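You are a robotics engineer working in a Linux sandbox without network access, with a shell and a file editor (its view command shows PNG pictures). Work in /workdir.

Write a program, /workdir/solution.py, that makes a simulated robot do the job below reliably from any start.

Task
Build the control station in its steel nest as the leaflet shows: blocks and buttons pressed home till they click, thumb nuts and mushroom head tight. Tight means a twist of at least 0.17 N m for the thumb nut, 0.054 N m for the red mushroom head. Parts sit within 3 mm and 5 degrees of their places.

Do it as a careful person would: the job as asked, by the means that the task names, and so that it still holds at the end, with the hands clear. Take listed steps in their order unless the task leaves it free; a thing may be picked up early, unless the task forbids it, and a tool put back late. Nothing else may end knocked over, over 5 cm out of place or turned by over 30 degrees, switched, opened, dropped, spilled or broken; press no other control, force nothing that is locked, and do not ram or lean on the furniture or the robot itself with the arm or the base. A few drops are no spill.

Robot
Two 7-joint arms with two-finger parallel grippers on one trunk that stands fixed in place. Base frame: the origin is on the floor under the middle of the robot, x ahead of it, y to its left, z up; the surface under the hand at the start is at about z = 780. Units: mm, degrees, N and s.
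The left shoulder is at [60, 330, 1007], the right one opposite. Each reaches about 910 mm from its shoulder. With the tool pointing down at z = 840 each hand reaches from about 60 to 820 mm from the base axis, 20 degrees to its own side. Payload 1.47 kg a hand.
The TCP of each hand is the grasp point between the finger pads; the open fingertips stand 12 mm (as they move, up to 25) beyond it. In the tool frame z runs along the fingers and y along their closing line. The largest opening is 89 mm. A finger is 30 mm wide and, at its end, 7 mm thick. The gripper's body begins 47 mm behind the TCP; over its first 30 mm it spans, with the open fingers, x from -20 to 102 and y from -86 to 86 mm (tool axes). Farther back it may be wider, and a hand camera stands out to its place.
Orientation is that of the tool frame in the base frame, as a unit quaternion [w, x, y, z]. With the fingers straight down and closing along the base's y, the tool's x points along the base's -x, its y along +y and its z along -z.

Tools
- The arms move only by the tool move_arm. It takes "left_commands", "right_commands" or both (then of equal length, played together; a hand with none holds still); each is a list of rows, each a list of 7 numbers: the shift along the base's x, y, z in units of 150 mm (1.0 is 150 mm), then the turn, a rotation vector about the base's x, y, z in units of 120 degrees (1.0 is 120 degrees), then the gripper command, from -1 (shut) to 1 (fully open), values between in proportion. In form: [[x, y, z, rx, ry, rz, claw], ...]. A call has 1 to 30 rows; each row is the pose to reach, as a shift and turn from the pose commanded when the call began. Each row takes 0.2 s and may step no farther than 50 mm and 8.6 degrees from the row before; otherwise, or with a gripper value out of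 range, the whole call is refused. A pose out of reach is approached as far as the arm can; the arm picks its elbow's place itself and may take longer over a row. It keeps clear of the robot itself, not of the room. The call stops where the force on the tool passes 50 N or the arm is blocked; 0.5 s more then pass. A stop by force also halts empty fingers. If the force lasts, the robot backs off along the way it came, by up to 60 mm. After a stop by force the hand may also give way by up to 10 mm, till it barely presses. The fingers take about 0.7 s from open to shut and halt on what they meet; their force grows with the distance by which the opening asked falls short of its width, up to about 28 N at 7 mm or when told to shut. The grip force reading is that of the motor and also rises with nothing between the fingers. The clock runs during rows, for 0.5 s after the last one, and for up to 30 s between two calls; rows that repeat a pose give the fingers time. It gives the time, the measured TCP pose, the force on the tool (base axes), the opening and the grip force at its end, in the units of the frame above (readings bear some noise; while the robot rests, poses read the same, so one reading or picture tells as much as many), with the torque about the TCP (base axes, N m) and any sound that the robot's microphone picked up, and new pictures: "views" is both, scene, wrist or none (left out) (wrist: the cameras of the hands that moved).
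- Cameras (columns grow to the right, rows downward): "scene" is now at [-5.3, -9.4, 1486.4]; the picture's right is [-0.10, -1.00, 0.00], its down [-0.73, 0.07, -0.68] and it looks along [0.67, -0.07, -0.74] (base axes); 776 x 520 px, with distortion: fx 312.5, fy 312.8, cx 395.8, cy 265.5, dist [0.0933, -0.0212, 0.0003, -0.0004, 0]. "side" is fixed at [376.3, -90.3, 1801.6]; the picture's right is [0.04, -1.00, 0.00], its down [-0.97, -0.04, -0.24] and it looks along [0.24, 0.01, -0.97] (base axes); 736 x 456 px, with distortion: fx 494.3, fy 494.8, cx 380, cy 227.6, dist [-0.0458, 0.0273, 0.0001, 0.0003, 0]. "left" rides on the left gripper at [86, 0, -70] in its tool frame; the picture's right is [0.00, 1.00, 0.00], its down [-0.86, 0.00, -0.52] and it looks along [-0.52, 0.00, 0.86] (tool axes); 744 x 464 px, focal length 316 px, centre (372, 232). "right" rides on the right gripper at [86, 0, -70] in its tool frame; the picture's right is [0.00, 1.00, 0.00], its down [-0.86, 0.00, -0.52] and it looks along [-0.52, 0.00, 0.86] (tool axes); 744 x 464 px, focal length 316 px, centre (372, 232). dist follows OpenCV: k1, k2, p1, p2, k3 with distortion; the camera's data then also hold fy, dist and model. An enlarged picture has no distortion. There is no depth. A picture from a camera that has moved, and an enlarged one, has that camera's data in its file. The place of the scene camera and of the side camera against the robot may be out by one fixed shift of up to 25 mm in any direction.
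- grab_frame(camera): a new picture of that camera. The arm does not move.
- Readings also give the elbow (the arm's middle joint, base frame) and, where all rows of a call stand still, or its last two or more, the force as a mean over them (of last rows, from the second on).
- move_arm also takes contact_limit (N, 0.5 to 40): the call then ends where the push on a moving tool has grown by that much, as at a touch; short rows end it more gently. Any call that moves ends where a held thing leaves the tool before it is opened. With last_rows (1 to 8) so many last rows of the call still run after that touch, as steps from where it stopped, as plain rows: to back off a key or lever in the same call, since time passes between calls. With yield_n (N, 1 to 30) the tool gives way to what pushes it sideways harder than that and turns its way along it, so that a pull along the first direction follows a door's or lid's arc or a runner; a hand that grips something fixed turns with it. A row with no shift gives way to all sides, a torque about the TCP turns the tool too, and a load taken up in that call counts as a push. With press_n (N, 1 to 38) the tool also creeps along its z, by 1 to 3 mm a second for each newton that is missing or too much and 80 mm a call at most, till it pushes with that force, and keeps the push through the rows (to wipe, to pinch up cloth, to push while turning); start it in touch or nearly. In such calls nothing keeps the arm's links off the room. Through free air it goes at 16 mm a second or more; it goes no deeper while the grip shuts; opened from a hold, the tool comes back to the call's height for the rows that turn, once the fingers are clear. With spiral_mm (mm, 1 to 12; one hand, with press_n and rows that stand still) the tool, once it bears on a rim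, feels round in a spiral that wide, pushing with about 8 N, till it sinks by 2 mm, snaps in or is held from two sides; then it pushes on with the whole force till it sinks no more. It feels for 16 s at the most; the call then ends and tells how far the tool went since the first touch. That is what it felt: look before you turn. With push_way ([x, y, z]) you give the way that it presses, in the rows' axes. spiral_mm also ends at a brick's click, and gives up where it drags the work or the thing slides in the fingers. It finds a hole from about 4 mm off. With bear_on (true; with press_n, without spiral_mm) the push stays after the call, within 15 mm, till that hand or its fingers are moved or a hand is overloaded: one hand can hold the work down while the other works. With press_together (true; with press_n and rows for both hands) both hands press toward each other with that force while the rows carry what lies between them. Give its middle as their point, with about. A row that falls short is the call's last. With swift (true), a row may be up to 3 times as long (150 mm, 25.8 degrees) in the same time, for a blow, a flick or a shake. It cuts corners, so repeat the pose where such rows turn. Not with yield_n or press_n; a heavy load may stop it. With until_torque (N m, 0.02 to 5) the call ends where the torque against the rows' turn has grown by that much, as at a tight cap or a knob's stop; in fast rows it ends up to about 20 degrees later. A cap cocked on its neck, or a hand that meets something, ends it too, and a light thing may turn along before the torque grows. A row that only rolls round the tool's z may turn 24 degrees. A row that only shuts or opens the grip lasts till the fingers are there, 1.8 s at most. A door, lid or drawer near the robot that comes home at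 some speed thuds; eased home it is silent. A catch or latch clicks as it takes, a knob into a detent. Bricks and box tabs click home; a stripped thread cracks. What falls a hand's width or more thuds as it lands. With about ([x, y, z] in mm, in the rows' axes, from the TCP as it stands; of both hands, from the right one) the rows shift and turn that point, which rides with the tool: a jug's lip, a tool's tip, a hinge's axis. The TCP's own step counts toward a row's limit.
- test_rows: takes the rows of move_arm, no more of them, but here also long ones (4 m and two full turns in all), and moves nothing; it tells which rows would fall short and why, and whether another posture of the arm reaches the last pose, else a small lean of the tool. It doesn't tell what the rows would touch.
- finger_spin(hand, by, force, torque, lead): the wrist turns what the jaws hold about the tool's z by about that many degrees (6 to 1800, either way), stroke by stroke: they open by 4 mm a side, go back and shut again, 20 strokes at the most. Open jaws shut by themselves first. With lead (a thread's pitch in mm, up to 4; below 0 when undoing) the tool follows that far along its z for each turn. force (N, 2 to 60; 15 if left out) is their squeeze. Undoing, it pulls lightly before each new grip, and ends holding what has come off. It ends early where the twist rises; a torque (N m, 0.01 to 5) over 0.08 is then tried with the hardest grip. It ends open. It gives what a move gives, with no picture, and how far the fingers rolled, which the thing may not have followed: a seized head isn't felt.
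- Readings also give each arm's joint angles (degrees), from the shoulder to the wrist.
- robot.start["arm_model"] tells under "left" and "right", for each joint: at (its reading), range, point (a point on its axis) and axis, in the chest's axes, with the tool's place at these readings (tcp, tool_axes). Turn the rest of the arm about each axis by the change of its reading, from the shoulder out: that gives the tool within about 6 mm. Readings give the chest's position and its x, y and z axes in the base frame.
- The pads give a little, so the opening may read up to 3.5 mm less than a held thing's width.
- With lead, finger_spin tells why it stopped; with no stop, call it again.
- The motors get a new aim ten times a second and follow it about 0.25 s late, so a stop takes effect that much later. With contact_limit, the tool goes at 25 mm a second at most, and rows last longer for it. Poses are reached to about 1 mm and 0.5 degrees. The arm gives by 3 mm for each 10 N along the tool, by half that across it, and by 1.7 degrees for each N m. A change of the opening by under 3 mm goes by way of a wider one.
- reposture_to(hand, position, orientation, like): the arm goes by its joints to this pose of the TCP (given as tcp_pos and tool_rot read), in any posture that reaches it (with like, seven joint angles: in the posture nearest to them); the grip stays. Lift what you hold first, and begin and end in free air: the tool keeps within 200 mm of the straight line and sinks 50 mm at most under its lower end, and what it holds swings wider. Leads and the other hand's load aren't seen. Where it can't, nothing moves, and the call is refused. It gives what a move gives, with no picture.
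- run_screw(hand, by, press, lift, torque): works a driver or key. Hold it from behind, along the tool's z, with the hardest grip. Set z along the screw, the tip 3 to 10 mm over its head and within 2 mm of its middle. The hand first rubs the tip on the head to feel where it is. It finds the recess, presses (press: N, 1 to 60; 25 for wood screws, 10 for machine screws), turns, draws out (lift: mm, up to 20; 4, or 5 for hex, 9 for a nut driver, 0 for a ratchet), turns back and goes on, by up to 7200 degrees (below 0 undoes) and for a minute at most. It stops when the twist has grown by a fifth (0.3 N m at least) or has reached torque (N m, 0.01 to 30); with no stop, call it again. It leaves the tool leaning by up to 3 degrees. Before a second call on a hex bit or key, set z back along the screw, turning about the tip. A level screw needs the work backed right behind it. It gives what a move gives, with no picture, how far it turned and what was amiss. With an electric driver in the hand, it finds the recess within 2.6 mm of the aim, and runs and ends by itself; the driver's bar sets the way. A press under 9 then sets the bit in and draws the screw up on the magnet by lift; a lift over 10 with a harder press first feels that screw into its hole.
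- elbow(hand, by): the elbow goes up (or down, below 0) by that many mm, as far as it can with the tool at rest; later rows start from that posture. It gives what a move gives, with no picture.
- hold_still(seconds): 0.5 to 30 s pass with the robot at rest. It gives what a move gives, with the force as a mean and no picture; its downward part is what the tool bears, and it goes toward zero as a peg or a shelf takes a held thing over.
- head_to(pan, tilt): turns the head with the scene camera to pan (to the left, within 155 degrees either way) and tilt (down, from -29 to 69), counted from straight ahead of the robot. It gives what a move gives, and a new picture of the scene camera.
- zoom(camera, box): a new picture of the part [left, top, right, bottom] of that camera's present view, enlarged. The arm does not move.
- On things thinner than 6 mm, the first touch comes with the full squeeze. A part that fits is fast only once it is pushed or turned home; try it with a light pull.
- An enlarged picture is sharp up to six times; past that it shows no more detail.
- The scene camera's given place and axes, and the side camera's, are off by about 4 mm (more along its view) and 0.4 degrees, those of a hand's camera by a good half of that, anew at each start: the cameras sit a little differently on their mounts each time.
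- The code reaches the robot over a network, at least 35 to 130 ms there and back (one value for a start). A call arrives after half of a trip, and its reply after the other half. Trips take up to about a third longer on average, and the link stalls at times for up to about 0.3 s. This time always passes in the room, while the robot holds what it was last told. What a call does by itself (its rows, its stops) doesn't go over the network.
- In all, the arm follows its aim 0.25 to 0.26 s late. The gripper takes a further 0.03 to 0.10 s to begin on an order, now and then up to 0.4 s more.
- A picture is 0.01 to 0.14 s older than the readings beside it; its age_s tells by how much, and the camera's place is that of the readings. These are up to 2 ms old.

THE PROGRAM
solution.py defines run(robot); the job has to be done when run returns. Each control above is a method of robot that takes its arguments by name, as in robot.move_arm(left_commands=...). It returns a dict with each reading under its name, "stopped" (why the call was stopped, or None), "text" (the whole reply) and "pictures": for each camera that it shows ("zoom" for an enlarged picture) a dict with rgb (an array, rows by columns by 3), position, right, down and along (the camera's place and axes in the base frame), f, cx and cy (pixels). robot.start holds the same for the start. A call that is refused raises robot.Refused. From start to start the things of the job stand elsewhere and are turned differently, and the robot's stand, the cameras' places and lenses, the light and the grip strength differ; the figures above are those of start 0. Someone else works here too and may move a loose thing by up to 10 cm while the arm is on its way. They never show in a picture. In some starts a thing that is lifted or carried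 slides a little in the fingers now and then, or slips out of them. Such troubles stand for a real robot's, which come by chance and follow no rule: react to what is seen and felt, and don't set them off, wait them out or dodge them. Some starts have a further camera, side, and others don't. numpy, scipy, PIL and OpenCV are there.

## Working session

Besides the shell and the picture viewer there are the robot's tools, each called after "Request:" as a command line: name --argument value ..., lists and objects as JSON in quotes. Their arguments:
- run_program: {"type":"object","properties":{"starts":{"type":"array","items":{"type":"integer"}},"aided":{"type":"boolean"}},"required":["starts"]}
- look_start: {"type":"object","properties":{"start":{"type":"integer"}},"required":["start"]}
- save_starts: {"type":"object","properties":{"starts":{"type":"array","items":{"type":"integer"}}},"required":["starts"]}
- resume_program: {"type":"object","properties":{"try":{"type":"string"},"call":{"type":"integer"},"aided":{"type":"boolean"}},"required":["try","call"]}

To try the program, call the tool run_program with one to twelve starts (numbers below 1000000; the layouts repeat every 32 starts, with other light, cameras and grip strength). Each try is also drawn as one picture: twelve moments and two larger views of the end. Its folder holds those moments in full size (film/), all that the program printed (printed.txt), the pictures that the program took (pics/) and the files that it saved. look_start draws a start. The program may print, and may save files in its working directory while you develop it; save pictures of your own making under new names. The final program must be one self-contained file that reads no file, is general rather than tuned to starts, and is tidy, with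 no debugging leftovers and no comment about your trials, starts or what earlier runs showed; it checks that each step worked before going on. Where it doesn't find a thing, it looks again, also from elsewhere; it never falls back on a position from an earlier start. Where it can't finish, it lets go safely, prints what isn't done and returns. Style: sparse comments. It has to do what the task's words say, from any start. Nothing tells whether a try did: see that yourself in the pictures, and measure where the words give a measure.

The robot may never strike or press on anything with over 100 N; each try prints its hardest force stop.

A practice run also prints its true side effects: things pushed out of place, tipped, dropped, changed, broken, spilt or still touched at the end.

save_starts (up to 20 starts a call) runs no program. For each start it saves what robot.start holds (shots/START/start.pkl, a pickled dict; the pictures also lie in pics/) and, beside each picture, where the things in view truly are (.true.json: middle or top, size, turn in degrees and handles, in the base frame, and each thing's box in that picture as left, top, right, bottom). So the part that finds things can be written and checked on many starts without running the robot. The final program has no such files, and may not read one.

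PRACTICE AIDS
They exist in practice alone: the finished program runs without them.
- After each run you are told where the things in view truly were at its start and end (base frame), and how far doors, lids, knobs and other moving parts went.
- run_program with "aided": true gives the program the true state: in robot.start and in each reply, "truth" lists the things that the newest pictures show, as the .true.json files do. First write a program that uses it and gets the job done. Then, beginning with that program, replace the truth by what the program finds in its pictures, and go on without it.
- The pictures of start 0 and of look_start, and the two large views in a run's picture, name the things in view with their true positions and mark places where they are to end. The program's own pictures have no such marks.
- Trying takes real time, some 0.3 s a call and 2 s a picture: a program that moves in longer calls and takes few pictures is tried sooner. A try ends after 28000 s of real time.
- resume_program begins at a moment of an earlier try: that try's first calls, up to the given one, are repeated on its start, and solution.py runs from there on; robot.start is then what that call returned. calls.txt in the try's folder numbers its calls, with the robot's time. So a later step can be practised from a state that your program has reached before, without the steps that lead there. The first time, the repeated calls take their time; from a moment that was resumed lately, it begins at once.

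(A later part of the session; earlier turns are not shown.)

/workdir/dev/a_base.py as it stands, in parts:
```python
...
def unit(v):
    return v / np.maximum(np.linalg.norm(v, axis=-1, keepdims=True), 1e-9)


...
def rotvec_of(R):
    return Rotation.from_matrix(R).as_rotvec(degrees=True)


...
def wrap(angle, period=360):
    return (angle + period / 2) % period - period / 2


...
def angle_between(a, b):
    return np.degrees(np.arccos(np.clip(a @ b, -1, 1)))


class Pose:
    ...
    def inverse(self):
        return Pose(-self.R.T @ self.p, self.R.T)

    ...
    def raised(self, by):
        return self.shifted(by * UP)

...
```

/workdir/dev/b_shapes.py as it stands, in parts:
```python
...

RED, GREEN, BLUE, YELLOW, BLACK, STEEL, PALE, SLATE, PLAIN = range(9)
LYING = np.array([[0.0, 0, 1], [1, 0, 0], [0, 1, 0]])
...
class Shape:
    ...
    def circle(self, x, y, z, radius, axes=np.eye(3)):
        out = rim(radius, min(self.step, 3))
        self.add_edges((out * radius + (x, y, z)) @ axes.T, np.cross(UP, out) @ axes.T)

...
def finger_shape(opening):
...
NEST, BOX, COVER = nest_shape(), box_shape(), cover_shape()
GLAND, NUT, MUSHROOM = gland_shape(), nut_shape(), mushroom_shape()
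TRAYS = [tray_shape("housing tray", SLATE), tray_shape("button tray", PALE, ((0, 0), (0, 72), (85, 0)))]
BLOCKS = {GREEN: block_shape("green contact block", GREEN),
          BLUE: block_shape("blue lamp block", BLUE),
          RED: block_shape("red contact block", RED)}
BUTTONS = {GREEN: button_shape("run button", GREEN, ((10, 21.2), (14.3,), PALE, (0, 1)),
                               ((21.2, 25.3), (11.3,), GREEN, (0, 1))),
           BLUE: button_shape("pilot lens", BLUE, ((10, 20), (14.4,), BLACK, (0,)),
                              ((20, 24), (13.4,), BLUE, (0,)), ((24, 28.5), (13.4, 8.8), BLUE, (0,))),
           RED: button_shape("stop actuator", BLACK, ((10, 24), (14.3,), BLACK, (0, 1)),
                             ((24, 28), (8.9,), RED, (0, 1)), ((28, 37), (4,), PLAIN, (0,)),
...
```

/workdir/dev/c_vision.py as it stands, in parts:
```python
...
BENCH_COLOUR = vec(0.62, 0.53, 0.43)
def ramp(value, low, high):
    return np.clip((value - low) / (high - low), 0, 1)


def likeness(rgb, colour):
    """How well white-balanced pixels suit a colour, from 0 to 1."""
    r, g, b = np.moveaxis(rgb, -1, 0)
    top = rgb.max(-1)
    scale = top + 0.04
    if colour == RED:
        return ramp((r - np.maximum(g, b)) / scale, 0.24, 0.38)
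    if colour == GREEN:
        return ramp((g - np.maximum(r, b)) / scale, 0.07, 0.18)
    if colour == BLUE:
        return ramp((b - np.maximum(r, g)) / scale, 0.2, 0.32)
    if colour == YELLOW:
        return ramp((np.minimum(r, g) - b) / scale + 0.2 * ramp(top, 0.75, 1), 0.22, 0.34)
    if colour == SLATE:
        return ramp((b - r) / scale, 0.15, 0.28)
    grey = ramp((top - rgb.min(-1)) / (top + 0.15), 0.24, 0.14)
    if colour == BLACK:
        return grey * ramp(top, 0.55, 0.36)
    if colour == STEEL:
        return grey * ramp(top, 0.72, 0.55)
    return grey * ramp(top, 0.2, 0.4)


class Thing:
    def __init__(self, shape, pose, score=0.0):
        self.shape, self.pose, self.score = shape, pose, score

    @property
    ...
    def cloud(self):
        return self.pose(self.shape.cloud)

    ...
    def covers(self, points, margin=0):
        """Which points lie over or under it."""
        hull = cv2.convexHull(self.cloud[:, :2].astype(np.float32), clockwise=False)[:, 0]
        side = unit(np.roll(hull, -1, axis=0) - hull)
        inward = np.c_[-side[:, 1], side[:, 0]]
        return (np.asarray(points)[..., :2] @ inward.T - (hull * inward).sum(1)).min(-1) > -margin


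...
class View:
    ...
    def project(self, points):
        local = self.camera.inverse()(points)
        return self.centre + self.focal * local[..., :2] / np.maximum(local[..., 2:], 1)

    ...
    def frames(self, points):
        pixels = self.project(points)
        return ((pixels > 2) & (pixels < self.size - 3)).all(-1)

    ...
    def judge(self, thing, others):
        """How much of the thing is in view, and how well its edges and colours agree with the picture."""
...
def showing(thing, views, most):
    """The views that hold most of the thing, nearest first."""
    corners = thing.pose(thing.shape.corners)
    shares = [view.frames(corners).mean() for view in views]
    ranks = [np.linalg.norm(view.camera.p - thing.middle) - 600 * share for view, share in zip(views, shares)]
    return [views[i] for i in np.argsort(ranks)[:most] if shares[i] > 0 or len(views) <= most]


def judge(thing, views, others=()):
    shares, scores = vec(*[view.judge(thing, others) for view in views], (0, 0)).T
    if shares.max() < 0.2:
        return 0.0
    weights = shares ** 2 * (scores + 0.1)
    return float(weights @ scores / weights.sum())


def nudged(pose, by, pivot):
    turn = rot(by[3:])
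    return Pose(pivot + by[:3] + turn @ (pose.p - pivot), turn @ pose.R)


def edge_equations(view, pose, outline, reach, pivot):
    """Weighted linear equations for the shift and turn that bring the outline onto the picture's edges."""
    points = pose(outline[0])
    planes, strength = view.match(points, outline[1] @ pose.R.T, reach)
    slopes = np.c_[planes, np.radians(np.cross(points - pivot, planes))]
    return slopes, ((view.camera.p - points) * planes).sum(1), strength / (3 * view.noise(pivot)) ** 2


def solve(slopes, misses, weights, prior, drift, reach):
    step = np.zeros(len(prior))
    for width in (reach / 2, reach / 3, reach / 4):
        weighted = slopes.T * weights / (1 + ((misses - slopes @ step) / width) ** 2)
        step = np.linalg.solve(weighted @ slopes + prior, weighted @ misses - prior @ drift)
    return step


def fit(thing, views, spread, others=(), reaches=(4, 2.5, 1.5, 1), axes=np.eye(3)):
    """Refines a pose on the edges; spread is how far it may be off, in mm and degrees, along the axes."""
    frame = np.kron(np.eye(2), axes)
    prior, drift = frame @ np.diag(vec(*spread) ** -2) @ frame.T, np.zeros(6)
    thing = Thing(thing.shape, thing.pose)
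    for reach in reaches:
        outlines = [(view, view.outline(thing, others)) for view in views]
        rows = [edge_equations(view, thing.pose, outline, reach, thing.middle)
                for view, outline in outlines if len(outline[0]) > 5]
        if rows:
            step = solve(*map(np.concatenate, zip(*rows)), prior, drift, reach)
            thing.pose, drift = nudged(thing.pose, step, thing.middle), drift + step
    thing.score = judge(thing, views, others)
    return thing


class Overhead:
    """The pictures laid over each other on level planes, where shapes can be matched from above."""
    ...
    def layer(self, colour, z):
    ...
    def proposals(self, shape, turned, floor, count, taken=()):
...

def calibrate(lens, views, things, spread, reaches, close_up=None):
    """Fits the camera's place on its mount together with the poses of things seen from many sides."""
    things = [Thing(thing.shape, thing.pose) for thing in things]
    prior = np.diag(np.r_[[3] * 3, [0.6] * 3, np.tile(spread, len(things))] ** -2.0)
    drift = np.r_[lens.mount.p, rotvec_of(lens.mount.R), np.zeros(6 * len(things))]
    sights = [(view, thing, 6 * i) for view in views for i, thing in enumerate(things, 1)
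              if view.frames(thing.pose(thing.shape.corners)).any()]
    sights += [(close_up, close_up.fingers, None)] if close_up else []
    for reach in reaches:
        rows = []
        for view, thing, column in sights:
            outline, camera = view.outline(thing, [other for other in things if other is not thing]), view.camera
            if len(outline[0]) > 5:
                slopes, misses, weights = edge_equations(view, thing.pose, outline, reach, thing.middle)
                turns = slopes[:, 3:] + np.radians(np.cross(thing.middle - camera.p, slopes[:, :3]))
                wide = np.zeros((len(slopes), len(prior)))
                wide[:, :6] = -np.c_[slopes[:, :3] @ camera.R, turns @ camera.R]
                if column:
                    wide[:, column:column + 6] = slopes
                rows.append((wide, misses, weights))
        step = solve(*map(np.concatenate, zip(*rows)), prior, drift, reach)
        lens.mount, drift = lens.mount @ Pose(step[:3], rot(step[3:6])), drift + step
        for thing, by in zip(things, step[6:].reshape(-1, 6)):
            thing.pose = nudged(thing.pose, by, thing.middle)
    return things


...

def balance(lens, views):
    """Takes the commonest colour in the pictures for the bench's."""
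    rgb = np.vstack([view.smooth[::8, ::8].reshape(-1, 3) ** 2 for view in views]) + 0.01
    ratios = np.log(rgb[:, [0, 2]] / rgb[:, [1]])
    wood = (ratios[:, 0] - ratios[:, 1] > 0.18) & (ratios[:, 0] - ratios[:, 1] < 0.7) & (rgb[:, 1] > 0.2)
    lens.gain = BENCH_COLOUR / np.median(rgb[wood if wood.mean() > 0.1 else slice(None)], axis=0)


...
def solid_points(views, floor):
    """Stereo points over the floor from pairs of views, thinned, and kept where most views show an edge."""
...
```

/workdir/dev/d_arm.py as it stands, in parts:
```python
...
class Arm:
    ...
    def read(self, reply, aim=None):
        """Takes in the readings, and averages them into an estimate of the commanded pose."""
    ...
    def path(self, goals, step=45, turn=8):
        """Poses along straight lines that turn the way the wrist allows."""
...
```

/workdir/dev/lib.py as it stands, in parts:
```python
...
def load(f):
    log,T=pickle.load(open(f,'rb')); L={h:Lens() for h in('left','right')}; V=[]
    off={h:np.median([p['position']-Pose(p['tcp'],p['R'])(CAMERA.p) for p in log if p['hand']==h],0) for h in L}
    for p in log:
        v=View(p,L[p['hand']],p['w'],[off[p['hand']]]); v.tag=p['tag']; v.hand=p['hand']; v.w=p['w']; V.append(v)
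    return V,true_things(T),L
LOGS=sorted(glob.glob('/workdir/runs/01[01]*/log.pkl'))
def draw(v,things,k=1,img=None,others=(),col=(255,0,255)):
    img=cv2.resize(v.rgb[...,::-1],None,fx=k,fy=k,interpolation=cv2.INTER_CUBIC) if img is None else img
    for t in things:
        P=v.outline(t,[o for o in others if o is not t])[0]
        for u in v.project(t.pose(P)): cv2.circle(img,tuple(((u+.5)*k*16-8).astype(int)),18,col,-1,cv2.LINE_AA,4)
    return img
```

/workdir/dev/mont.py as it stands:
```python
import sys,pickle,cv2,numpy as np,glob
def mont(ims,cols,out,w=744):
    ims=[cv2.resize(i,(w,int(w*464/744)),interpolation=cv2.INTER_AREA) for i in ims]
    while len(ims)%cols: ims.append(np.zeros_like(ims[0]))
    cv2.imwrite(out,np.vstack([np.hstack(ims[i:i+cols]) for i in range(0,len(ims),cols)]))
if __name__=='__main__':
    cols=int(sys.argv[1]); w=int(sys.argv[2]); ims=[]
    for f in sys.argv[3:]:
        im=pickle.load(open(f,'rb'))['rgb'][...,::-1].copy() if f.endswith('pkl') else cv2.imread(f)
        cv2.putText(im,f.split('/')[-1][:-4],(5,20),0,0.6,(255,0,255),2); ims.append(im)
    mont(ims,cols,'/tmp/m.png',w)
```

```bash
cd /workdir; python3 - <<'E'
s=open('/workdir/dev/c_vision.py').read()
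old=s[s.index("def calibrate("):s.index("def balance(")]
new='''def calibrate(close_ups, views=(), things=(), reaches=(3, 2, 1.5, 1)):
    """Fits the cameras on their mounts to the fingers and to things that stand level; gives how far these rose."""
    lenses, things = [view.lens for view in close_ups], [Thing(thing.shape, thing.pose) for thing in things]
    heights = vec(*[0] * 6 * len(lenses), *[0, 0, 8, 0, 0, 0] * len(things))
    spreads = vec(*[3, 3, 3, 0.6, 0.6, 0.6] * len(lenses), *[4, 4, 0.3, 0.2, 0.2, 4] * len(things))
    prior, drift = np.linalg.inv(np.diag(spreads ** 2) + np.outer(heights, heights)), np.zeros(len(spreads))
    drift[:6 * len(lenses)] = np.ravel([(lens.mount.p, rotvec_of(lens.mount.R)) for lens in lenses])
    sights = [(view, view.fingers, None) for view in close_ups]
    sights += [(view, thing, 6 * i) for view in views for i, thing in enumerate(things, len(lenses))
               if view.frames(thing.pose(thing.shape.corners)).any()]
    for reach in reaches:
        rows = [(np.zeros((1, len(prior))), [0], [0])]
        for view, thing, column in sights:
            outline, camera = view.outline(thing, [other for other in things if other is not thing]), view.camera
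            if len(outline[0]) > 5:
                slopes, misses, weights = edge_equations(view, thing.pose, outline, reach, thing.middle)
                turns = slopes[:, 3:] + np.radians(np.cross(thing.middle - camera.p, slopes[:, :3]))
                wide, own = np.zeros((len(slopes), len(prior))), 6 * lenses.index(view.lens)
                wide[:, own:own + 6] = -np.c_[slopes[:, :3] @ camera.R, turns @ camera.R]
                if column:
                    wide[:, column:column + 6] = slopes
                rows.append((wide, misses, weights))
        step = solve(*map(np.concatenate, zip(*rows)), prior, drift, reach)
        drift += step
        for lens, by in zip(lenses, step.reshape(-1, 6)):
            lens.mount = lens.mount @ Pose(by[:3], rot(by[3:]))
        for thing, by in zip(things, step.reshape(-1, 6)[len(lenses):]):
            thing.pose = nudged(thing.pose, by, thing.middle)
    return np.median(drift[heights > 0]) if things else 0


def calibrate_on_fingers(close_up):
    trials = []
    for shift in product((-4, 0, 4), repeat=3):
        close_up.lens.mount = Pose(shift)
        calibrate([close_up])
        trials.append((close_up.judge(close_up.fingers, ())[1], close_up.lens.mount))
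    score, close_up.lens.mount = max(trials, key=lambda trial: trial[0])
    return score


'''
s=s.replace(old,new)
s=s.replace('''    def __init__(self, shape, pose, score=0.0):
        self.shape, self.pose, self.score = shape, pose, score
''','''    def __init__(self, shape, pose):
        self.shape, self.pose = shape, pose
        self.score, self.views, self.level = 0.0, [], True
''')
s=s.replace('''    if colour == SLATE:
        return ramp((b - r) / scale, 0.15, 0.28)
''','''    if colour == SLATE:
        return ramp((b - r) / scale, 0.15, 0.28)
    if colour == WOOD:
        return ramp(np.linalg.norm(unit(rgb) - unit(BENCH_COLOUR), axis=-1), 0.07, 0.04) * ramp(top, 0.3, 0.4)
''')
s=s.replace('''    thing.score = judge(thing, views, others)
    return thing
''','''    thing.score, thing.views = judge(thing, views, others), list(views)
    return thing
''')
open('/workdir/dev/c_vision.py','w').write(s)
s=open('/workdir/dev/b_shapes.py').read()
s=s.replace("RED, GREEN, BLUE, YELLOW, BLACK, STEEL, PALE, SLATE, PLAIN = range(9)","RED, GREEN, BLUE, YELLOW, BLACK, STEEL, PALE, SLATE, WOOD, PLAIN = range(10)")
open('/workdir/dev/b_shapes.py','w').write(s)
E
cat > dev/e_bench.py <<'E'


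# ---------------------------------------------------------------- the bench

FIXTURES = [NEST, *TRAYS]
PARTS = [BOX, COVER, MUSHROOM, *BLOCKS.values(), *BUTTONS.values(), NUT, NUT, GLAND, GLAND]
WORK_AREA = (280, -660), (920, 720)
SURE, DOUBTFUL = 0.42, 0.28


class Bench:
    """Where the things of the job are, and what else is in the way."""

    def __init__(self):
        self.height = 780.0
        self.fixed, self.loose, self.built = [], [], []
        self.clutter, self.bare = np.zeros((0, 3)), np.zeros((0, 3))

    @property
    def things(self):
        return self.fixed + self.loose + self.built

    def missing(self):
        shapes = FIXTURES + PARTS
        for thing in self.things:
            shapes.remove(thing.shape)
        return shapes

    def floor(self, point):
        in_tray = any(thing.shape in TRAYS and thing.covers(point, -2) for thing in self.fixed)
        return self.height + 4 * in_tray

    def around(self, thing, without=None):
        return [other for other in self.things if other is not thing and other is not without
                and np.linalg.norm(other.middle - thing.middle) < other.shape.radius + thing.shape.radius + 50]

    def obstacles(self, without=None):
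        points = np.vstack([self.clutter, *[thing.cloud for thing in self.things if thing is not without]])
        return points[points[:, 2] > self.height + 4.5]

    def laid(self, thing):
        """The thing lying flat on the face that is nearest to the bench."""
        ups = [thing.pose.R @ rest[2] for rest in thing.shape.rests]
        up = max(ups, key=lambda v: v[2])
        pose = nudged(thing.pose, np.r_[0, 0, 0, unit(np.cross(up, UP)) * angle_between(up, UP)], thing.middle)
        floor = self.height if thing.shape in FIXTURES else self.floor(thing.middle)
        return Thing(thing.shape, pose.raised(floor - pose(thing.shape.cloud)[:, 2].min()))

    def refined(self, thing, views, reaches=(3, 2, 1.2)):
        """Fits the thing as it would stand on the bench, or else as it may lean on something."""
        others = self.around(thing)
        level = fit(self.laid(thing), views, (4, 4, 0.3, 0.3, 0.3, 10), others, reaches)
        if thing.shape in FIXTURES:
            return level
        free = fit(thing, views, (4, 4, 3, 6, 6, 10), others, reaches)
        free.level = False
        return free if free.score > level.score + 0.07 else level

    def update(self, thing, found):
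        thing.pose, thing.score, thing.views, thing.level = found.pose, found.score, found.views, found.level

    def candidates(self, shape, overhead, rests, floors, count):
        large, found = shape.radius > 50, []
        taken = [] if shape in TRAYS else [thing for thing in self.things if thing.shape not in TRAYS]
        taken = [thing for thing in taken if len(floors) == 1 or thing.shape.radius < 50]
        for rest, floor in product(rests, floors):
            for pose in overhead.proposals(shape, rest, floor, count, taken):
                thing = Thing(shape, pose)
                found.append(fit(thing, showing(thing, overhead.views, 8 if large else 4), (6, 6, 3, 1, 1, 10),
                                 self.around(thing), (12, 8, 5, 3, 2) if large else (5, 3, 2)))
        found = sorted(found, key=lambda thing: -thing.score)[:1 if large else 3]
        return [self.best_turned(thing) for thing in found if thing.score > 0.12]

    def best_turned(self, thing):
        shape = thing.shape
        period = 360 if thing.pose.tilt > 30 else 360 / shape.symmetry if shape.symmetry else 1
        turned = [Thing(shape, nudged(thing.pose, vec(0, 0, 0, 0, 0, yaw), thing.middle))
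                  for yaw in np.arange(0, period, 180 if shape.radius > 50 else 30)]
        return max((self.refined(other, thing.views, (5, 3, 2, 1.2)) for other in turned), key=lambda t: t.score)

    def review(self, views):
        """Refits what the views show, and forgets loose parts that are gone from their places."""
        for thing in self.fixed + self.loose:
            seen = [view for view in showing(thing, views, 8 if thing.shape.radius > 50 else 5)
                    if view.outline(thing, self.around(thing))[2] > 0.6]
            if len(seen) > 1:
                found = self.refined(thing, seen)
                if found.score > DOUBTFUL:
                    self.update(thing, found)
                elif thing in self.loose:
                    self.loose.remove(thing)

    def search(self, views, area, fallen=False, least=SURE):
        """Looks in the views for all that is missing; fallen things may lie any way up, and on the work."""
        overhead = Overhead(views, *area)
        floors = [self.height + z for z in ((2, 16, 62) if fallen else (2,))]
        for large in (True, False):
            found = [thing for shape in dict.fromkeys(self.missing()) if (shape.radius > 50) == large
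                     for thing in self.candidates(shape, overhead, shape.rests if fallen else shape.rests[:1],
                                                  floors, 2 if large else 3 if fallen else 7)]
            for thing in sorted(found, key=lambda thing: -thing.score):
                twin = any(np.linalg.norm(thing.middle - other.middle) < 16 for other in self.loose + self.built)
                if thing.shape in self.missing() and thing.score > least and (large or not twin):
                    (self.fixed if thing.shape in FIXTURES else self.loose).append(thing)
        self.tidy()

    def tidy(self):
        """Drops the stereo points that belong to known things."""
        for thing in self.things:
            low = self.clutter[:, 2] < thing.cloud[:, 2].max() + 12
            self.clutter = self.clutter[~(low & thing.covers(self.clutter, 9))]

    def map_out(self, views):
        self.clutter = solid_points(views, self.height + 9)
        self.tidy()
        overhead = Overhead(views, *WORK_AREA)
        room = overhead.CELL * ndimage.distance_transform_edt(overhead.layer(WOOD, self.height) > 0.7)
        self.bare = np.dstack([overhead.grid, room])[::5, ::5].reshape(-1, 3)
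E
cat > /tmp/t7.py <<'E'
import sys; sys.path.insert(0,'/workdir/dev')
from lib import *
M=pickle.load(open('/workdir/dev/mounts.pkl','rb'))
def err(a,b): 
    P=vec([0,10,110],[0,-20,170],[0,-100,350]); return np.linalg.norm(a(a.inverse()(P))-b(a.inverse()(P)),axis=1)
for f in LOGS[int(sys.argv[1]):int(sys.argv[2])]:
    V,T,L=load(f); S=[v for v in V if v.tag=='survey']; print(f); C=[]
    for h in L:
        fv=[v for v in V if v.hand==h and v.tag=='finger'][0]; fv.fingers=Thing(finger_shape(89),fv.tool); C.append(fv)
        balance(L[h],[v for v in S if v.hand==h]); calibrate_on_fingers(fv)
    t0=time.time(); B=Bench(); B.search(S,WORK_AREA); print(len(B.things),time.time()-t0)
    for k in range(2):
        good=[B.laid(t) for t in B.things if t.score>.45 and t.shape not in TRAYS and (t.level or not k)]
        B.height+=calibrate(C,S,good,(6,4,3,2,1.5) if k==0 else (2,1.5,1)); print('H',round(B.height,2),[err(L[h].mount,Pose(*M[f,h])) for h in L],len(good),time.time()-t0)
        B.review(S)
    B.search(S,WORK_AREA); B.map_out(S); print('missing',[s.name for s in B.missing()],time.time()-t0)
    for th in B.things:
        tt=[t for t in T if t.shape is th.shape]; t=min(tt,key=lambda t:np.linalg.norm(t.middle-th.middle)) if tt else th; sh=th.shape
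        print('  %-20s %.2f %d'%(sh.name,th.score,th.level),th.pose.p-t.pose.p,round(wrap(t.pose.yaw-th.pose.yaw,360/sh.symmetry),1) if sh.symmetry else 0,'tilt %.0f'%th.pose.tilt)
    print([(t.shape.name,t.pose.p) for t in T if t.shape in B.missing()])
    for t in B.things: t.views=[]
    pickle.dump(([(t.shape.name,t.pose.p,t.pose.R) for t in B.things],B.clutter,B.bare,B.height),open('/tmp/bench_%s.pkl'%f.split('/')[-2],'wb'))
E
export OMP_NUM_THREADS=1; python3 /tmp/t7.py 0 3 > /tmp/o1 2>&1 & python3 /tmp/t7.py 3 7 > /tmp/o2 2>&1; wait; cat /tmp/o1 /tmp/o2
```

```text
/workdir/runs/010_start3/log.pkl
16 51.85516691207886
H 780.13 [array([0.2 , 0.2 , 0.18]), array([0.33, 0.24, 0.1 ])] 14 56.76558542251587
H 780.14 [array([0.32, 0.3 , 0.25]), array([0.31, 0.23, 0.09])] 13 62.98814249038696
missing [] 71.12552547454834
  nest                 0.83 1 [ 0.51 -0.19  0.23] -0.1 tilt 0
  button tray          0.92 1 [ 0.15 -0.52  0.37] 0.1 tilt 0
  housing tray         0.86 1 [ 0.48 -0.82  0.21] 0.0 tilt 0
  cover                0.76 1 [ 0.29 -0.6   0.28] -0.0 tilt 0
  box                  0.71 1 [ 0.54 -0.79 -0.31] -0.5 tilt 0
  thumb nut            0.89 1 [ 0.02 -0.57  0.  ] 0 tilt 0
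  mushroom head        0.85 1 [ 0.05 -0.37  0.03] 0 tilt 0
  gland                0.77 1 [ 0.76 -1.    0.22] 0.1 tilt 0
  gland                0.82 1 [ 0.04 -0.17  0.23] 0.1 tilt 0
  green contact block  0.81 1 [ 0.3  -0.29  0.13] 0.1 tilt 0
  thumb nut            0.83 1 [-0.22 -0.15  0.07] 0 tilt 0
  red contact block    0.77 1 [ 0.16 -0.47  0.13] -0.1 tilt 0
  pilot lens           0.69 1 [ 0.57 -0.56  0.25] 0 tilt 0
  stop actuator        0.70 1 [ 0.35 -0.45  0.07] 0 tilt 0
  blue lamp block      0.64 1 [-0.02 -0.4   0.11] -0.5 tilt 0
  run button           0.67 0 [ 3.47 -2.05  0.11] 0 tilt 9
[]
/workdir/runs/011_start0/log.pkl
15 42.94524121284485
H 779.29 [array([0.56, 0.49, 0.5 ]), array([0.18, 0.14, 0.08])] 13 47.393336057662964
H 779.16 [array([0.55, 0.49, 0.51]), array([0.17, 0.15, 0.16])] 12 54.1553840637207
missing [] 66.70147776603699
  nest                 0.89 1 [ 0.45 -0.21 -0.79] 0.2 tilt 0
  button tray          0.89 1 [-0.29 -0.27 -0.29] 0.0 tilt 0
  housing tray         0.80 1 [-0.33 -0.06 -0.59] 0.1 tilt 0
  cover                0.69 1 [-0.18 -0.54 -0.98] 0.1 tilt 0
  box                  0.62 1 [-0.04 -0.7  -1.12] 0.1 tilt 0
  thumb nut            0.84 1 [-0.11 -0.54 -0.87] 0 tilt 0
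  mushroom head        0.82 1 [ 0.25 -0.6  -0.86] 0 tilt 0
  thumb nut            0.76 1 [ 0.03 -0.23 -0.92] 0 tilt 0
  green contact block  0.79 1 [-0.13 -0.3  -0.75] -0.3 tilt 0
  run button           0.70 0 [-0.46 -2.93 -0.73] 0 tilt 7
  stop actuator        0.75 1 [ 0.24 -0.5  -0.91] 0 tilt 0
  gland                0.64 1 [-0.08  0.17 -0.88] -0.1 tilt 0
  gland                0.58 1 [ 0.27 -0.25 -0.74] 0.0 tilt 0
  pilot lens           0.73 1 [-0.15 -0.78 -0.87] 0 tilt 0
  blue lamp block      0.51 1 [ 0.25 -0.56 -0.59] -0.1 tilt 0
  red contact block    0.77 1 [-0.06 -0.42 -0.73] 0.1 tilt 0
[]
/workdir/runs/011_start1/log.pkl
14 42.806652307510376
H 779.83 [array([0.41, 0.4 , 0.38]), array([0.3, 0.3, 0.3])] 12 46.461649894714355
H 779.76 [array([0.37, 0.35, 0.33]), array([0.3 , 0.29, 0.28])] 12 52.335962533950806
missing [] 72.51112771034241
  button tray          0.93 1 [ 0.25 -0.72  0.24] 0.0 tilt 0
  nest                 0.75 1 [ 0.38 -0.4  -0.16] -0.3 tilt 0
  housing tray         0.73 1 [0.31 2.23 0.03] -0.0 tilt 0
  cover                0.78 1 [ 0.29 -0.73 -0.21] 0.0 tilt 0
  box                  0.64 1 [ 0.37 -0.73 -0.82] -0.1 tilt 0
  red contact block    0.83 1 [ 0.83 -1.06 -0.06] 0.3 tilt 0
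  mushroom head        0.83 1 [ 0.59 -1.14  0.68] 0 tilt 0
  thumb nut            0.80 1 [ 0.22 -1.12 -0.28] 0 tilt 0
  thumb nut            0.80 1 [-0.14 -0.29 -0.29] 0 tilt 0
  green contact block  0.77 1 [-0.3  -0.72 -0.24] -0.3 tilt 0
  run button           0.66 1 [ 0.07 -0.49 -0.39] 0 tilt 0
  stop actuator        0.66 1 [ 0.43 -0.47 -0.12] 0 tilt 0
  blue lamp block      0.68 1 [ 0.47 -0.44 -0.19] -0.4 tilt 0
  gland                0.59 1 [ 0.17 -0.77 -0.28] 0.6 tilt 0
  gland                0.79 1 [ 0.76 -0.5  -0.19] -0.5 tilt 0
  pilot lens           0.64 1 [ 0.85 -0.54 -0.22] 0 tilt 0
[]
/workdir/runs/011_start11/log.pkl
15 46.686588764190674
H 779.56 [array([0.51, 0.47, 0.41]), array([0.48, 0.43, 0.4 ])] 13 50.64208388328552
H 779.58 [array([0.44, 0.4 , 0.35]), array([0.49, 0.44, 0.42])] 13 56.906880378723145
missing [] 73.89680004119873
  nest                 0.83 1 [ 0.18 -0.83 -0.22] -0.3 tilt 0
  button tray          0.92 1 [ 0.16 -0.67 -0.02] 0.0 tilt 0
  housing tray         0.78 1 [ 0.1  -0.83 -0.34] -0.0 tilt 0
  cover                0.76 1 [ 0.15 -0.55 -0.58] -0.1 tilt 0
  box                  0.69 1 [ 0.03 -0.75 -1.08] -0.0 tilt 0
  mushroom head        0.84 1 [-0.22 -0.48 -0.43] 0 tilt 0
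  thumb nut            0.87 1 [-0.24 -1.09 -0.51] 0 tilt 0
  thumb nut            0.87 1 [-0.22 -0.64 -0.52] 0 tilt 0
  green contact block  0.79 1 [ 0.   -0.39 -0.5 ] -0.5 tilt 0
  red contact block    0.79 1 [ 0.83 -1.07 -0.22] 0.6 tilt 0
  gland                0.69 1 [ 0.06 -0.38 -0.42] 0.3 tilt 0
  blue lamp block      0.64 1 [ 0.5  -0.47 -0.44] 0.6 tilt 0
  stop actuator        0.71 1 [-0.08 -1.05 -0.39] 0 tilt 0
  run button           0.60 1 [ 0.14 -0.49 -0.52] 0 tilt 0
  pilot lens           0.69 1 [ 0.85 -0.68 -0.4 ] 0 tilt 0
  gland                0.81 1 [ 1.01 -0.28 -0.32] 0.3 tilt 0
[]
/workdir/runs/011_start14/log.pkl
16 52.521597385406494
H 779.73 [array([0.34, 0.32, 0.3 ]), array([0.33, 0.26, 0.1 ])] 14 56.429776191711426
H 779.73 [array([0.26, 0.26, 0.25]), array([0.28, 0.22, 0.1 ])] 14 63.75417971611023
missing [] 71.62083411216736
  button tray          0.97 1 [-0.15 -0.58  0.02] 0.0 tilt 0
  nest                 0.77 1 [ 0.48 -0.81 -0.2 ] -0.1 tilt 0
  housing tray         0.81 1 [-0.15 -0.5  -0.2 ] -0.1 tilt 0
  cover                0.77 1 [-0.01 -0.13 -0.36] -0.0 tilt 0
  box                  0.68 1 [-0.22 -0.44 -0.76] -0.0 tilt 0
  thumb nut            0.89 1 [-0.29 -0.55 -0.32] 0 tilt 0
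  mushroom head        0.88 1 [ 0.15 -0.54  0.87] 0 tilt 0
  thumb nut            0.88 1 [-0.29 -0.44 -0.43] 0 tilt 0
  green contact block  0.84 1 [ 0.07 -0.56 -0.21] -0.5 tilt 0
  gland                0.79 1 [ 0.24 -0.1  -0.24] -0.7 tilt 0
  red contact block    0.78 1 [-0.26 -0.23 -0.32] -0.3 tilt 0
  stop actuator        0.76 1 [-0.19 -0.36 -0.25] 0 tilt 0
  gland                0.73 1 [-0.22 -0.47 -0.36] -0.8 tilt 0
  run button           0.67 1 [-0.24 -0.49 -0.34] 0 tilt 0
  blue lamp block      0.72 1 [-0.01 -0.37 -0.31] -0.3 tilt 0
  pilot lens           0.60 1 [ 0.21 -0.35 -0.24] 0 tilt 0
[]
/workdir/runs/011_start5/log.pkl
16 44.93193316459656
H 780.23 [array([0.44, 0.44, 0.45]), array([0.41, 0.41, 0.43])] 14 49.59865474700928
H 780.25 [array([0.46, 0.46, 0.46]), array([0.45, 0.45, 0.46])] 13 56.334187269210815
missing [] 65.92746090888977
  button tray          0.95 1 [0.55 0.28 0.2 ] 0.0 tilt 0
  nest                 0.89 1 [0.63 0.28 0.42] -0.5 tilt 0
  housing tray         0.84 1 [0.26 0.12 0.34] 0.4 tilt 0
  cover                0.73 1 [ 0.06 -0.03  0.25] 0.4 tilt 0
  box                  0.73 1 [ 0.47 -0.27 -0.37] 0.3 tilt 0
  thumb nut            0.90 1 [0.73 0.07 0.14] 0 tilt 0
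  mushroom head        0.89 1 [0.8  0.18 1.29] 0 tilt 0
  thumb nut            0.88 1 [0.72 0.26 0.12] 0 tilt 0
  red contact block    0.81 1 [0.51 0.07 0.37] -0.0 tilt 0
  gland                0.77 1 [0.88 0.29 0.31] -0.4 tilt 0
  green contact block  0.75 1 [0.98 0.05 0.21] -0.7 tilt 0
  stop actuator        0.74 1 [0.79 0.04 0.26] 0 tilt 0
  gland                0.78 1 [ 0.39 -0.38  0.33] -0.8 tilt 0
  pilot lens           0.72 1 [ 0.92 -0.04  0.32] 0 tilt 0
  run button           0.77 0 [-0.85 -3.54 -0.36] 0 tilt 10
  blue lamp block      0.61 1 [0.51 0.3  0.19] -0.9 tilt 0
[]
/workdir/runs/011_start8/log.pkl
15 48.69838500022888
H 779.63 [array([0.25, 0.25, 0.27]), array([0.53, 0.47, 0.38])] 13 51.91450524330139
H 779.69 [array([0.26, 0.25, 0.25]), array([0.55, 0.48, 0.39])] 13 57.167702198028564
missing ['thumb nut'] 65.27454018592834
  nest                 0.83 1 [ 1.26 -0.05 -0.38] 0.3 tilt 0
  button tray          0.93 1 [ 0.33 -0.1  -0.26] 0.1 tilt 0
  housing tray         0.80 1 [ 0.55 -0.07 -0.15] -0.0 tilt 0
  cover                0.77 1 [ 0.46  0.28 -0.22] -0.1 tilt 0
  box                  0.62 1 [ 0.54  0.28 -0.75] -0.0 tilt 0
  thumb nut            0.82 1 [ 1.21 -0.23 -0.37] 0 tilt 0
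  green contact block  0.82 1 [ 0.84 -0.02 -0.16] -0.5 tilt 0
  mushroom head        0.80 1 [ 0.58  0.14 -0.28] 0 tilt 0
  red contact block    0.76 1 [ 1.21  0.31 -0.3 ] -0.1 tilt 0
  run button           0.68 1 [-0.19 -0.1  -0.3 ] 0 tilt 0
  stop actuator        0.67 1 [ 0.58 -0.09 -0.33] 0 tilt 0
  gland                0.65 1 [ 0.26  0.42 -0.38] 0.5 tilt 0
  blue lamp block      0.66 1 [ 0.58  0.04 -0.18] 0.7 tilt 0
  gland                0.69 1 [ 0.74  0.25 -0.25] 0.1 tilt 0
  pilot lens           0.53 1 [ 0.3  -0.13 -0.23] 0 tilt 0
[('thumb nut', array([516., 277., 780.])), ('thumb nut', array([741., -19., 780.]))]
```

```bash
cd /workdir; cat > /tmp/s9.py <<'E'
import sys; sys.path.insert(0,'/workdir/dev')
from lib import *
M=pickle.load(open('/workdir/dev/mounts.pkl','rb'))
f=LOGS[6]; V,T,L=load(f); S=[v for v in V if v.tag=='survey']
for h in L: L[h].mount=Pose(*M[f,h]); balance(L[h],[v for v in S if v.hand==h])
ims=[]
for t in T:
    if t.shape is NUT:
        vs=showing(t,S,6); print(t.pose.p,[np.round(v.judge(t,[]),2) for v in vs])
        for v in vs:
            u=v.project(t.middle); ims.append(cv2.getRectSubPix(draw(v,[t],3),(372,232),tuple(map(float,u*3))))
mont(ims,6,'/tmp/m1.png',320)
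ims=[]
for n in ('011_start0','011_start8'):
    th,C,bare,H=pickle.load(open(f'/tmp/bench_{n}.pkl','rb'))
    im=np.zeros((350,700,3),np.uint8)
    for x,y,r in bare: cv2.circle(im,(int((700-y)/2),int((1000-x)/2)),2,(int(min(r*4,255)),)*3,-1)
    for x,y,z in C[np.argsort(C[:,2])]: cv2.circle(im,(int((700-y)/2),int((1000-x)/2)),1,tuple(int(c) for c in cv2.applyColorMap(np.uint8([[min((z-770)*2.5,255)]]),cv2.COLORMAP_JET)[0,0]),-1)
    ims.append(cv2.resize(im,(960,480))); print(len(C))
cv2.imwrite('/tmp/m.png',np.vstack([cv2.imread('/tmp/m1.png'),np.hstack(ims)]))
E
python3 /tmp/s9.py
```

```text
[516. 277. 780.] [array([1.  , 0.63]), array([1.  , 0.51]), array([1.  , 0.56]), array([1.  , 0.62]), array([1.  , 0.68]), array([1.  , 0.77])]
[741. -19. 780.] [array([1.  , 0.63]), array([1.  , 0.22]), array([1.  , 0.49]), array([1.  , 0.59]), array([0, 0]), array([0, 0])]
1538
5766
```

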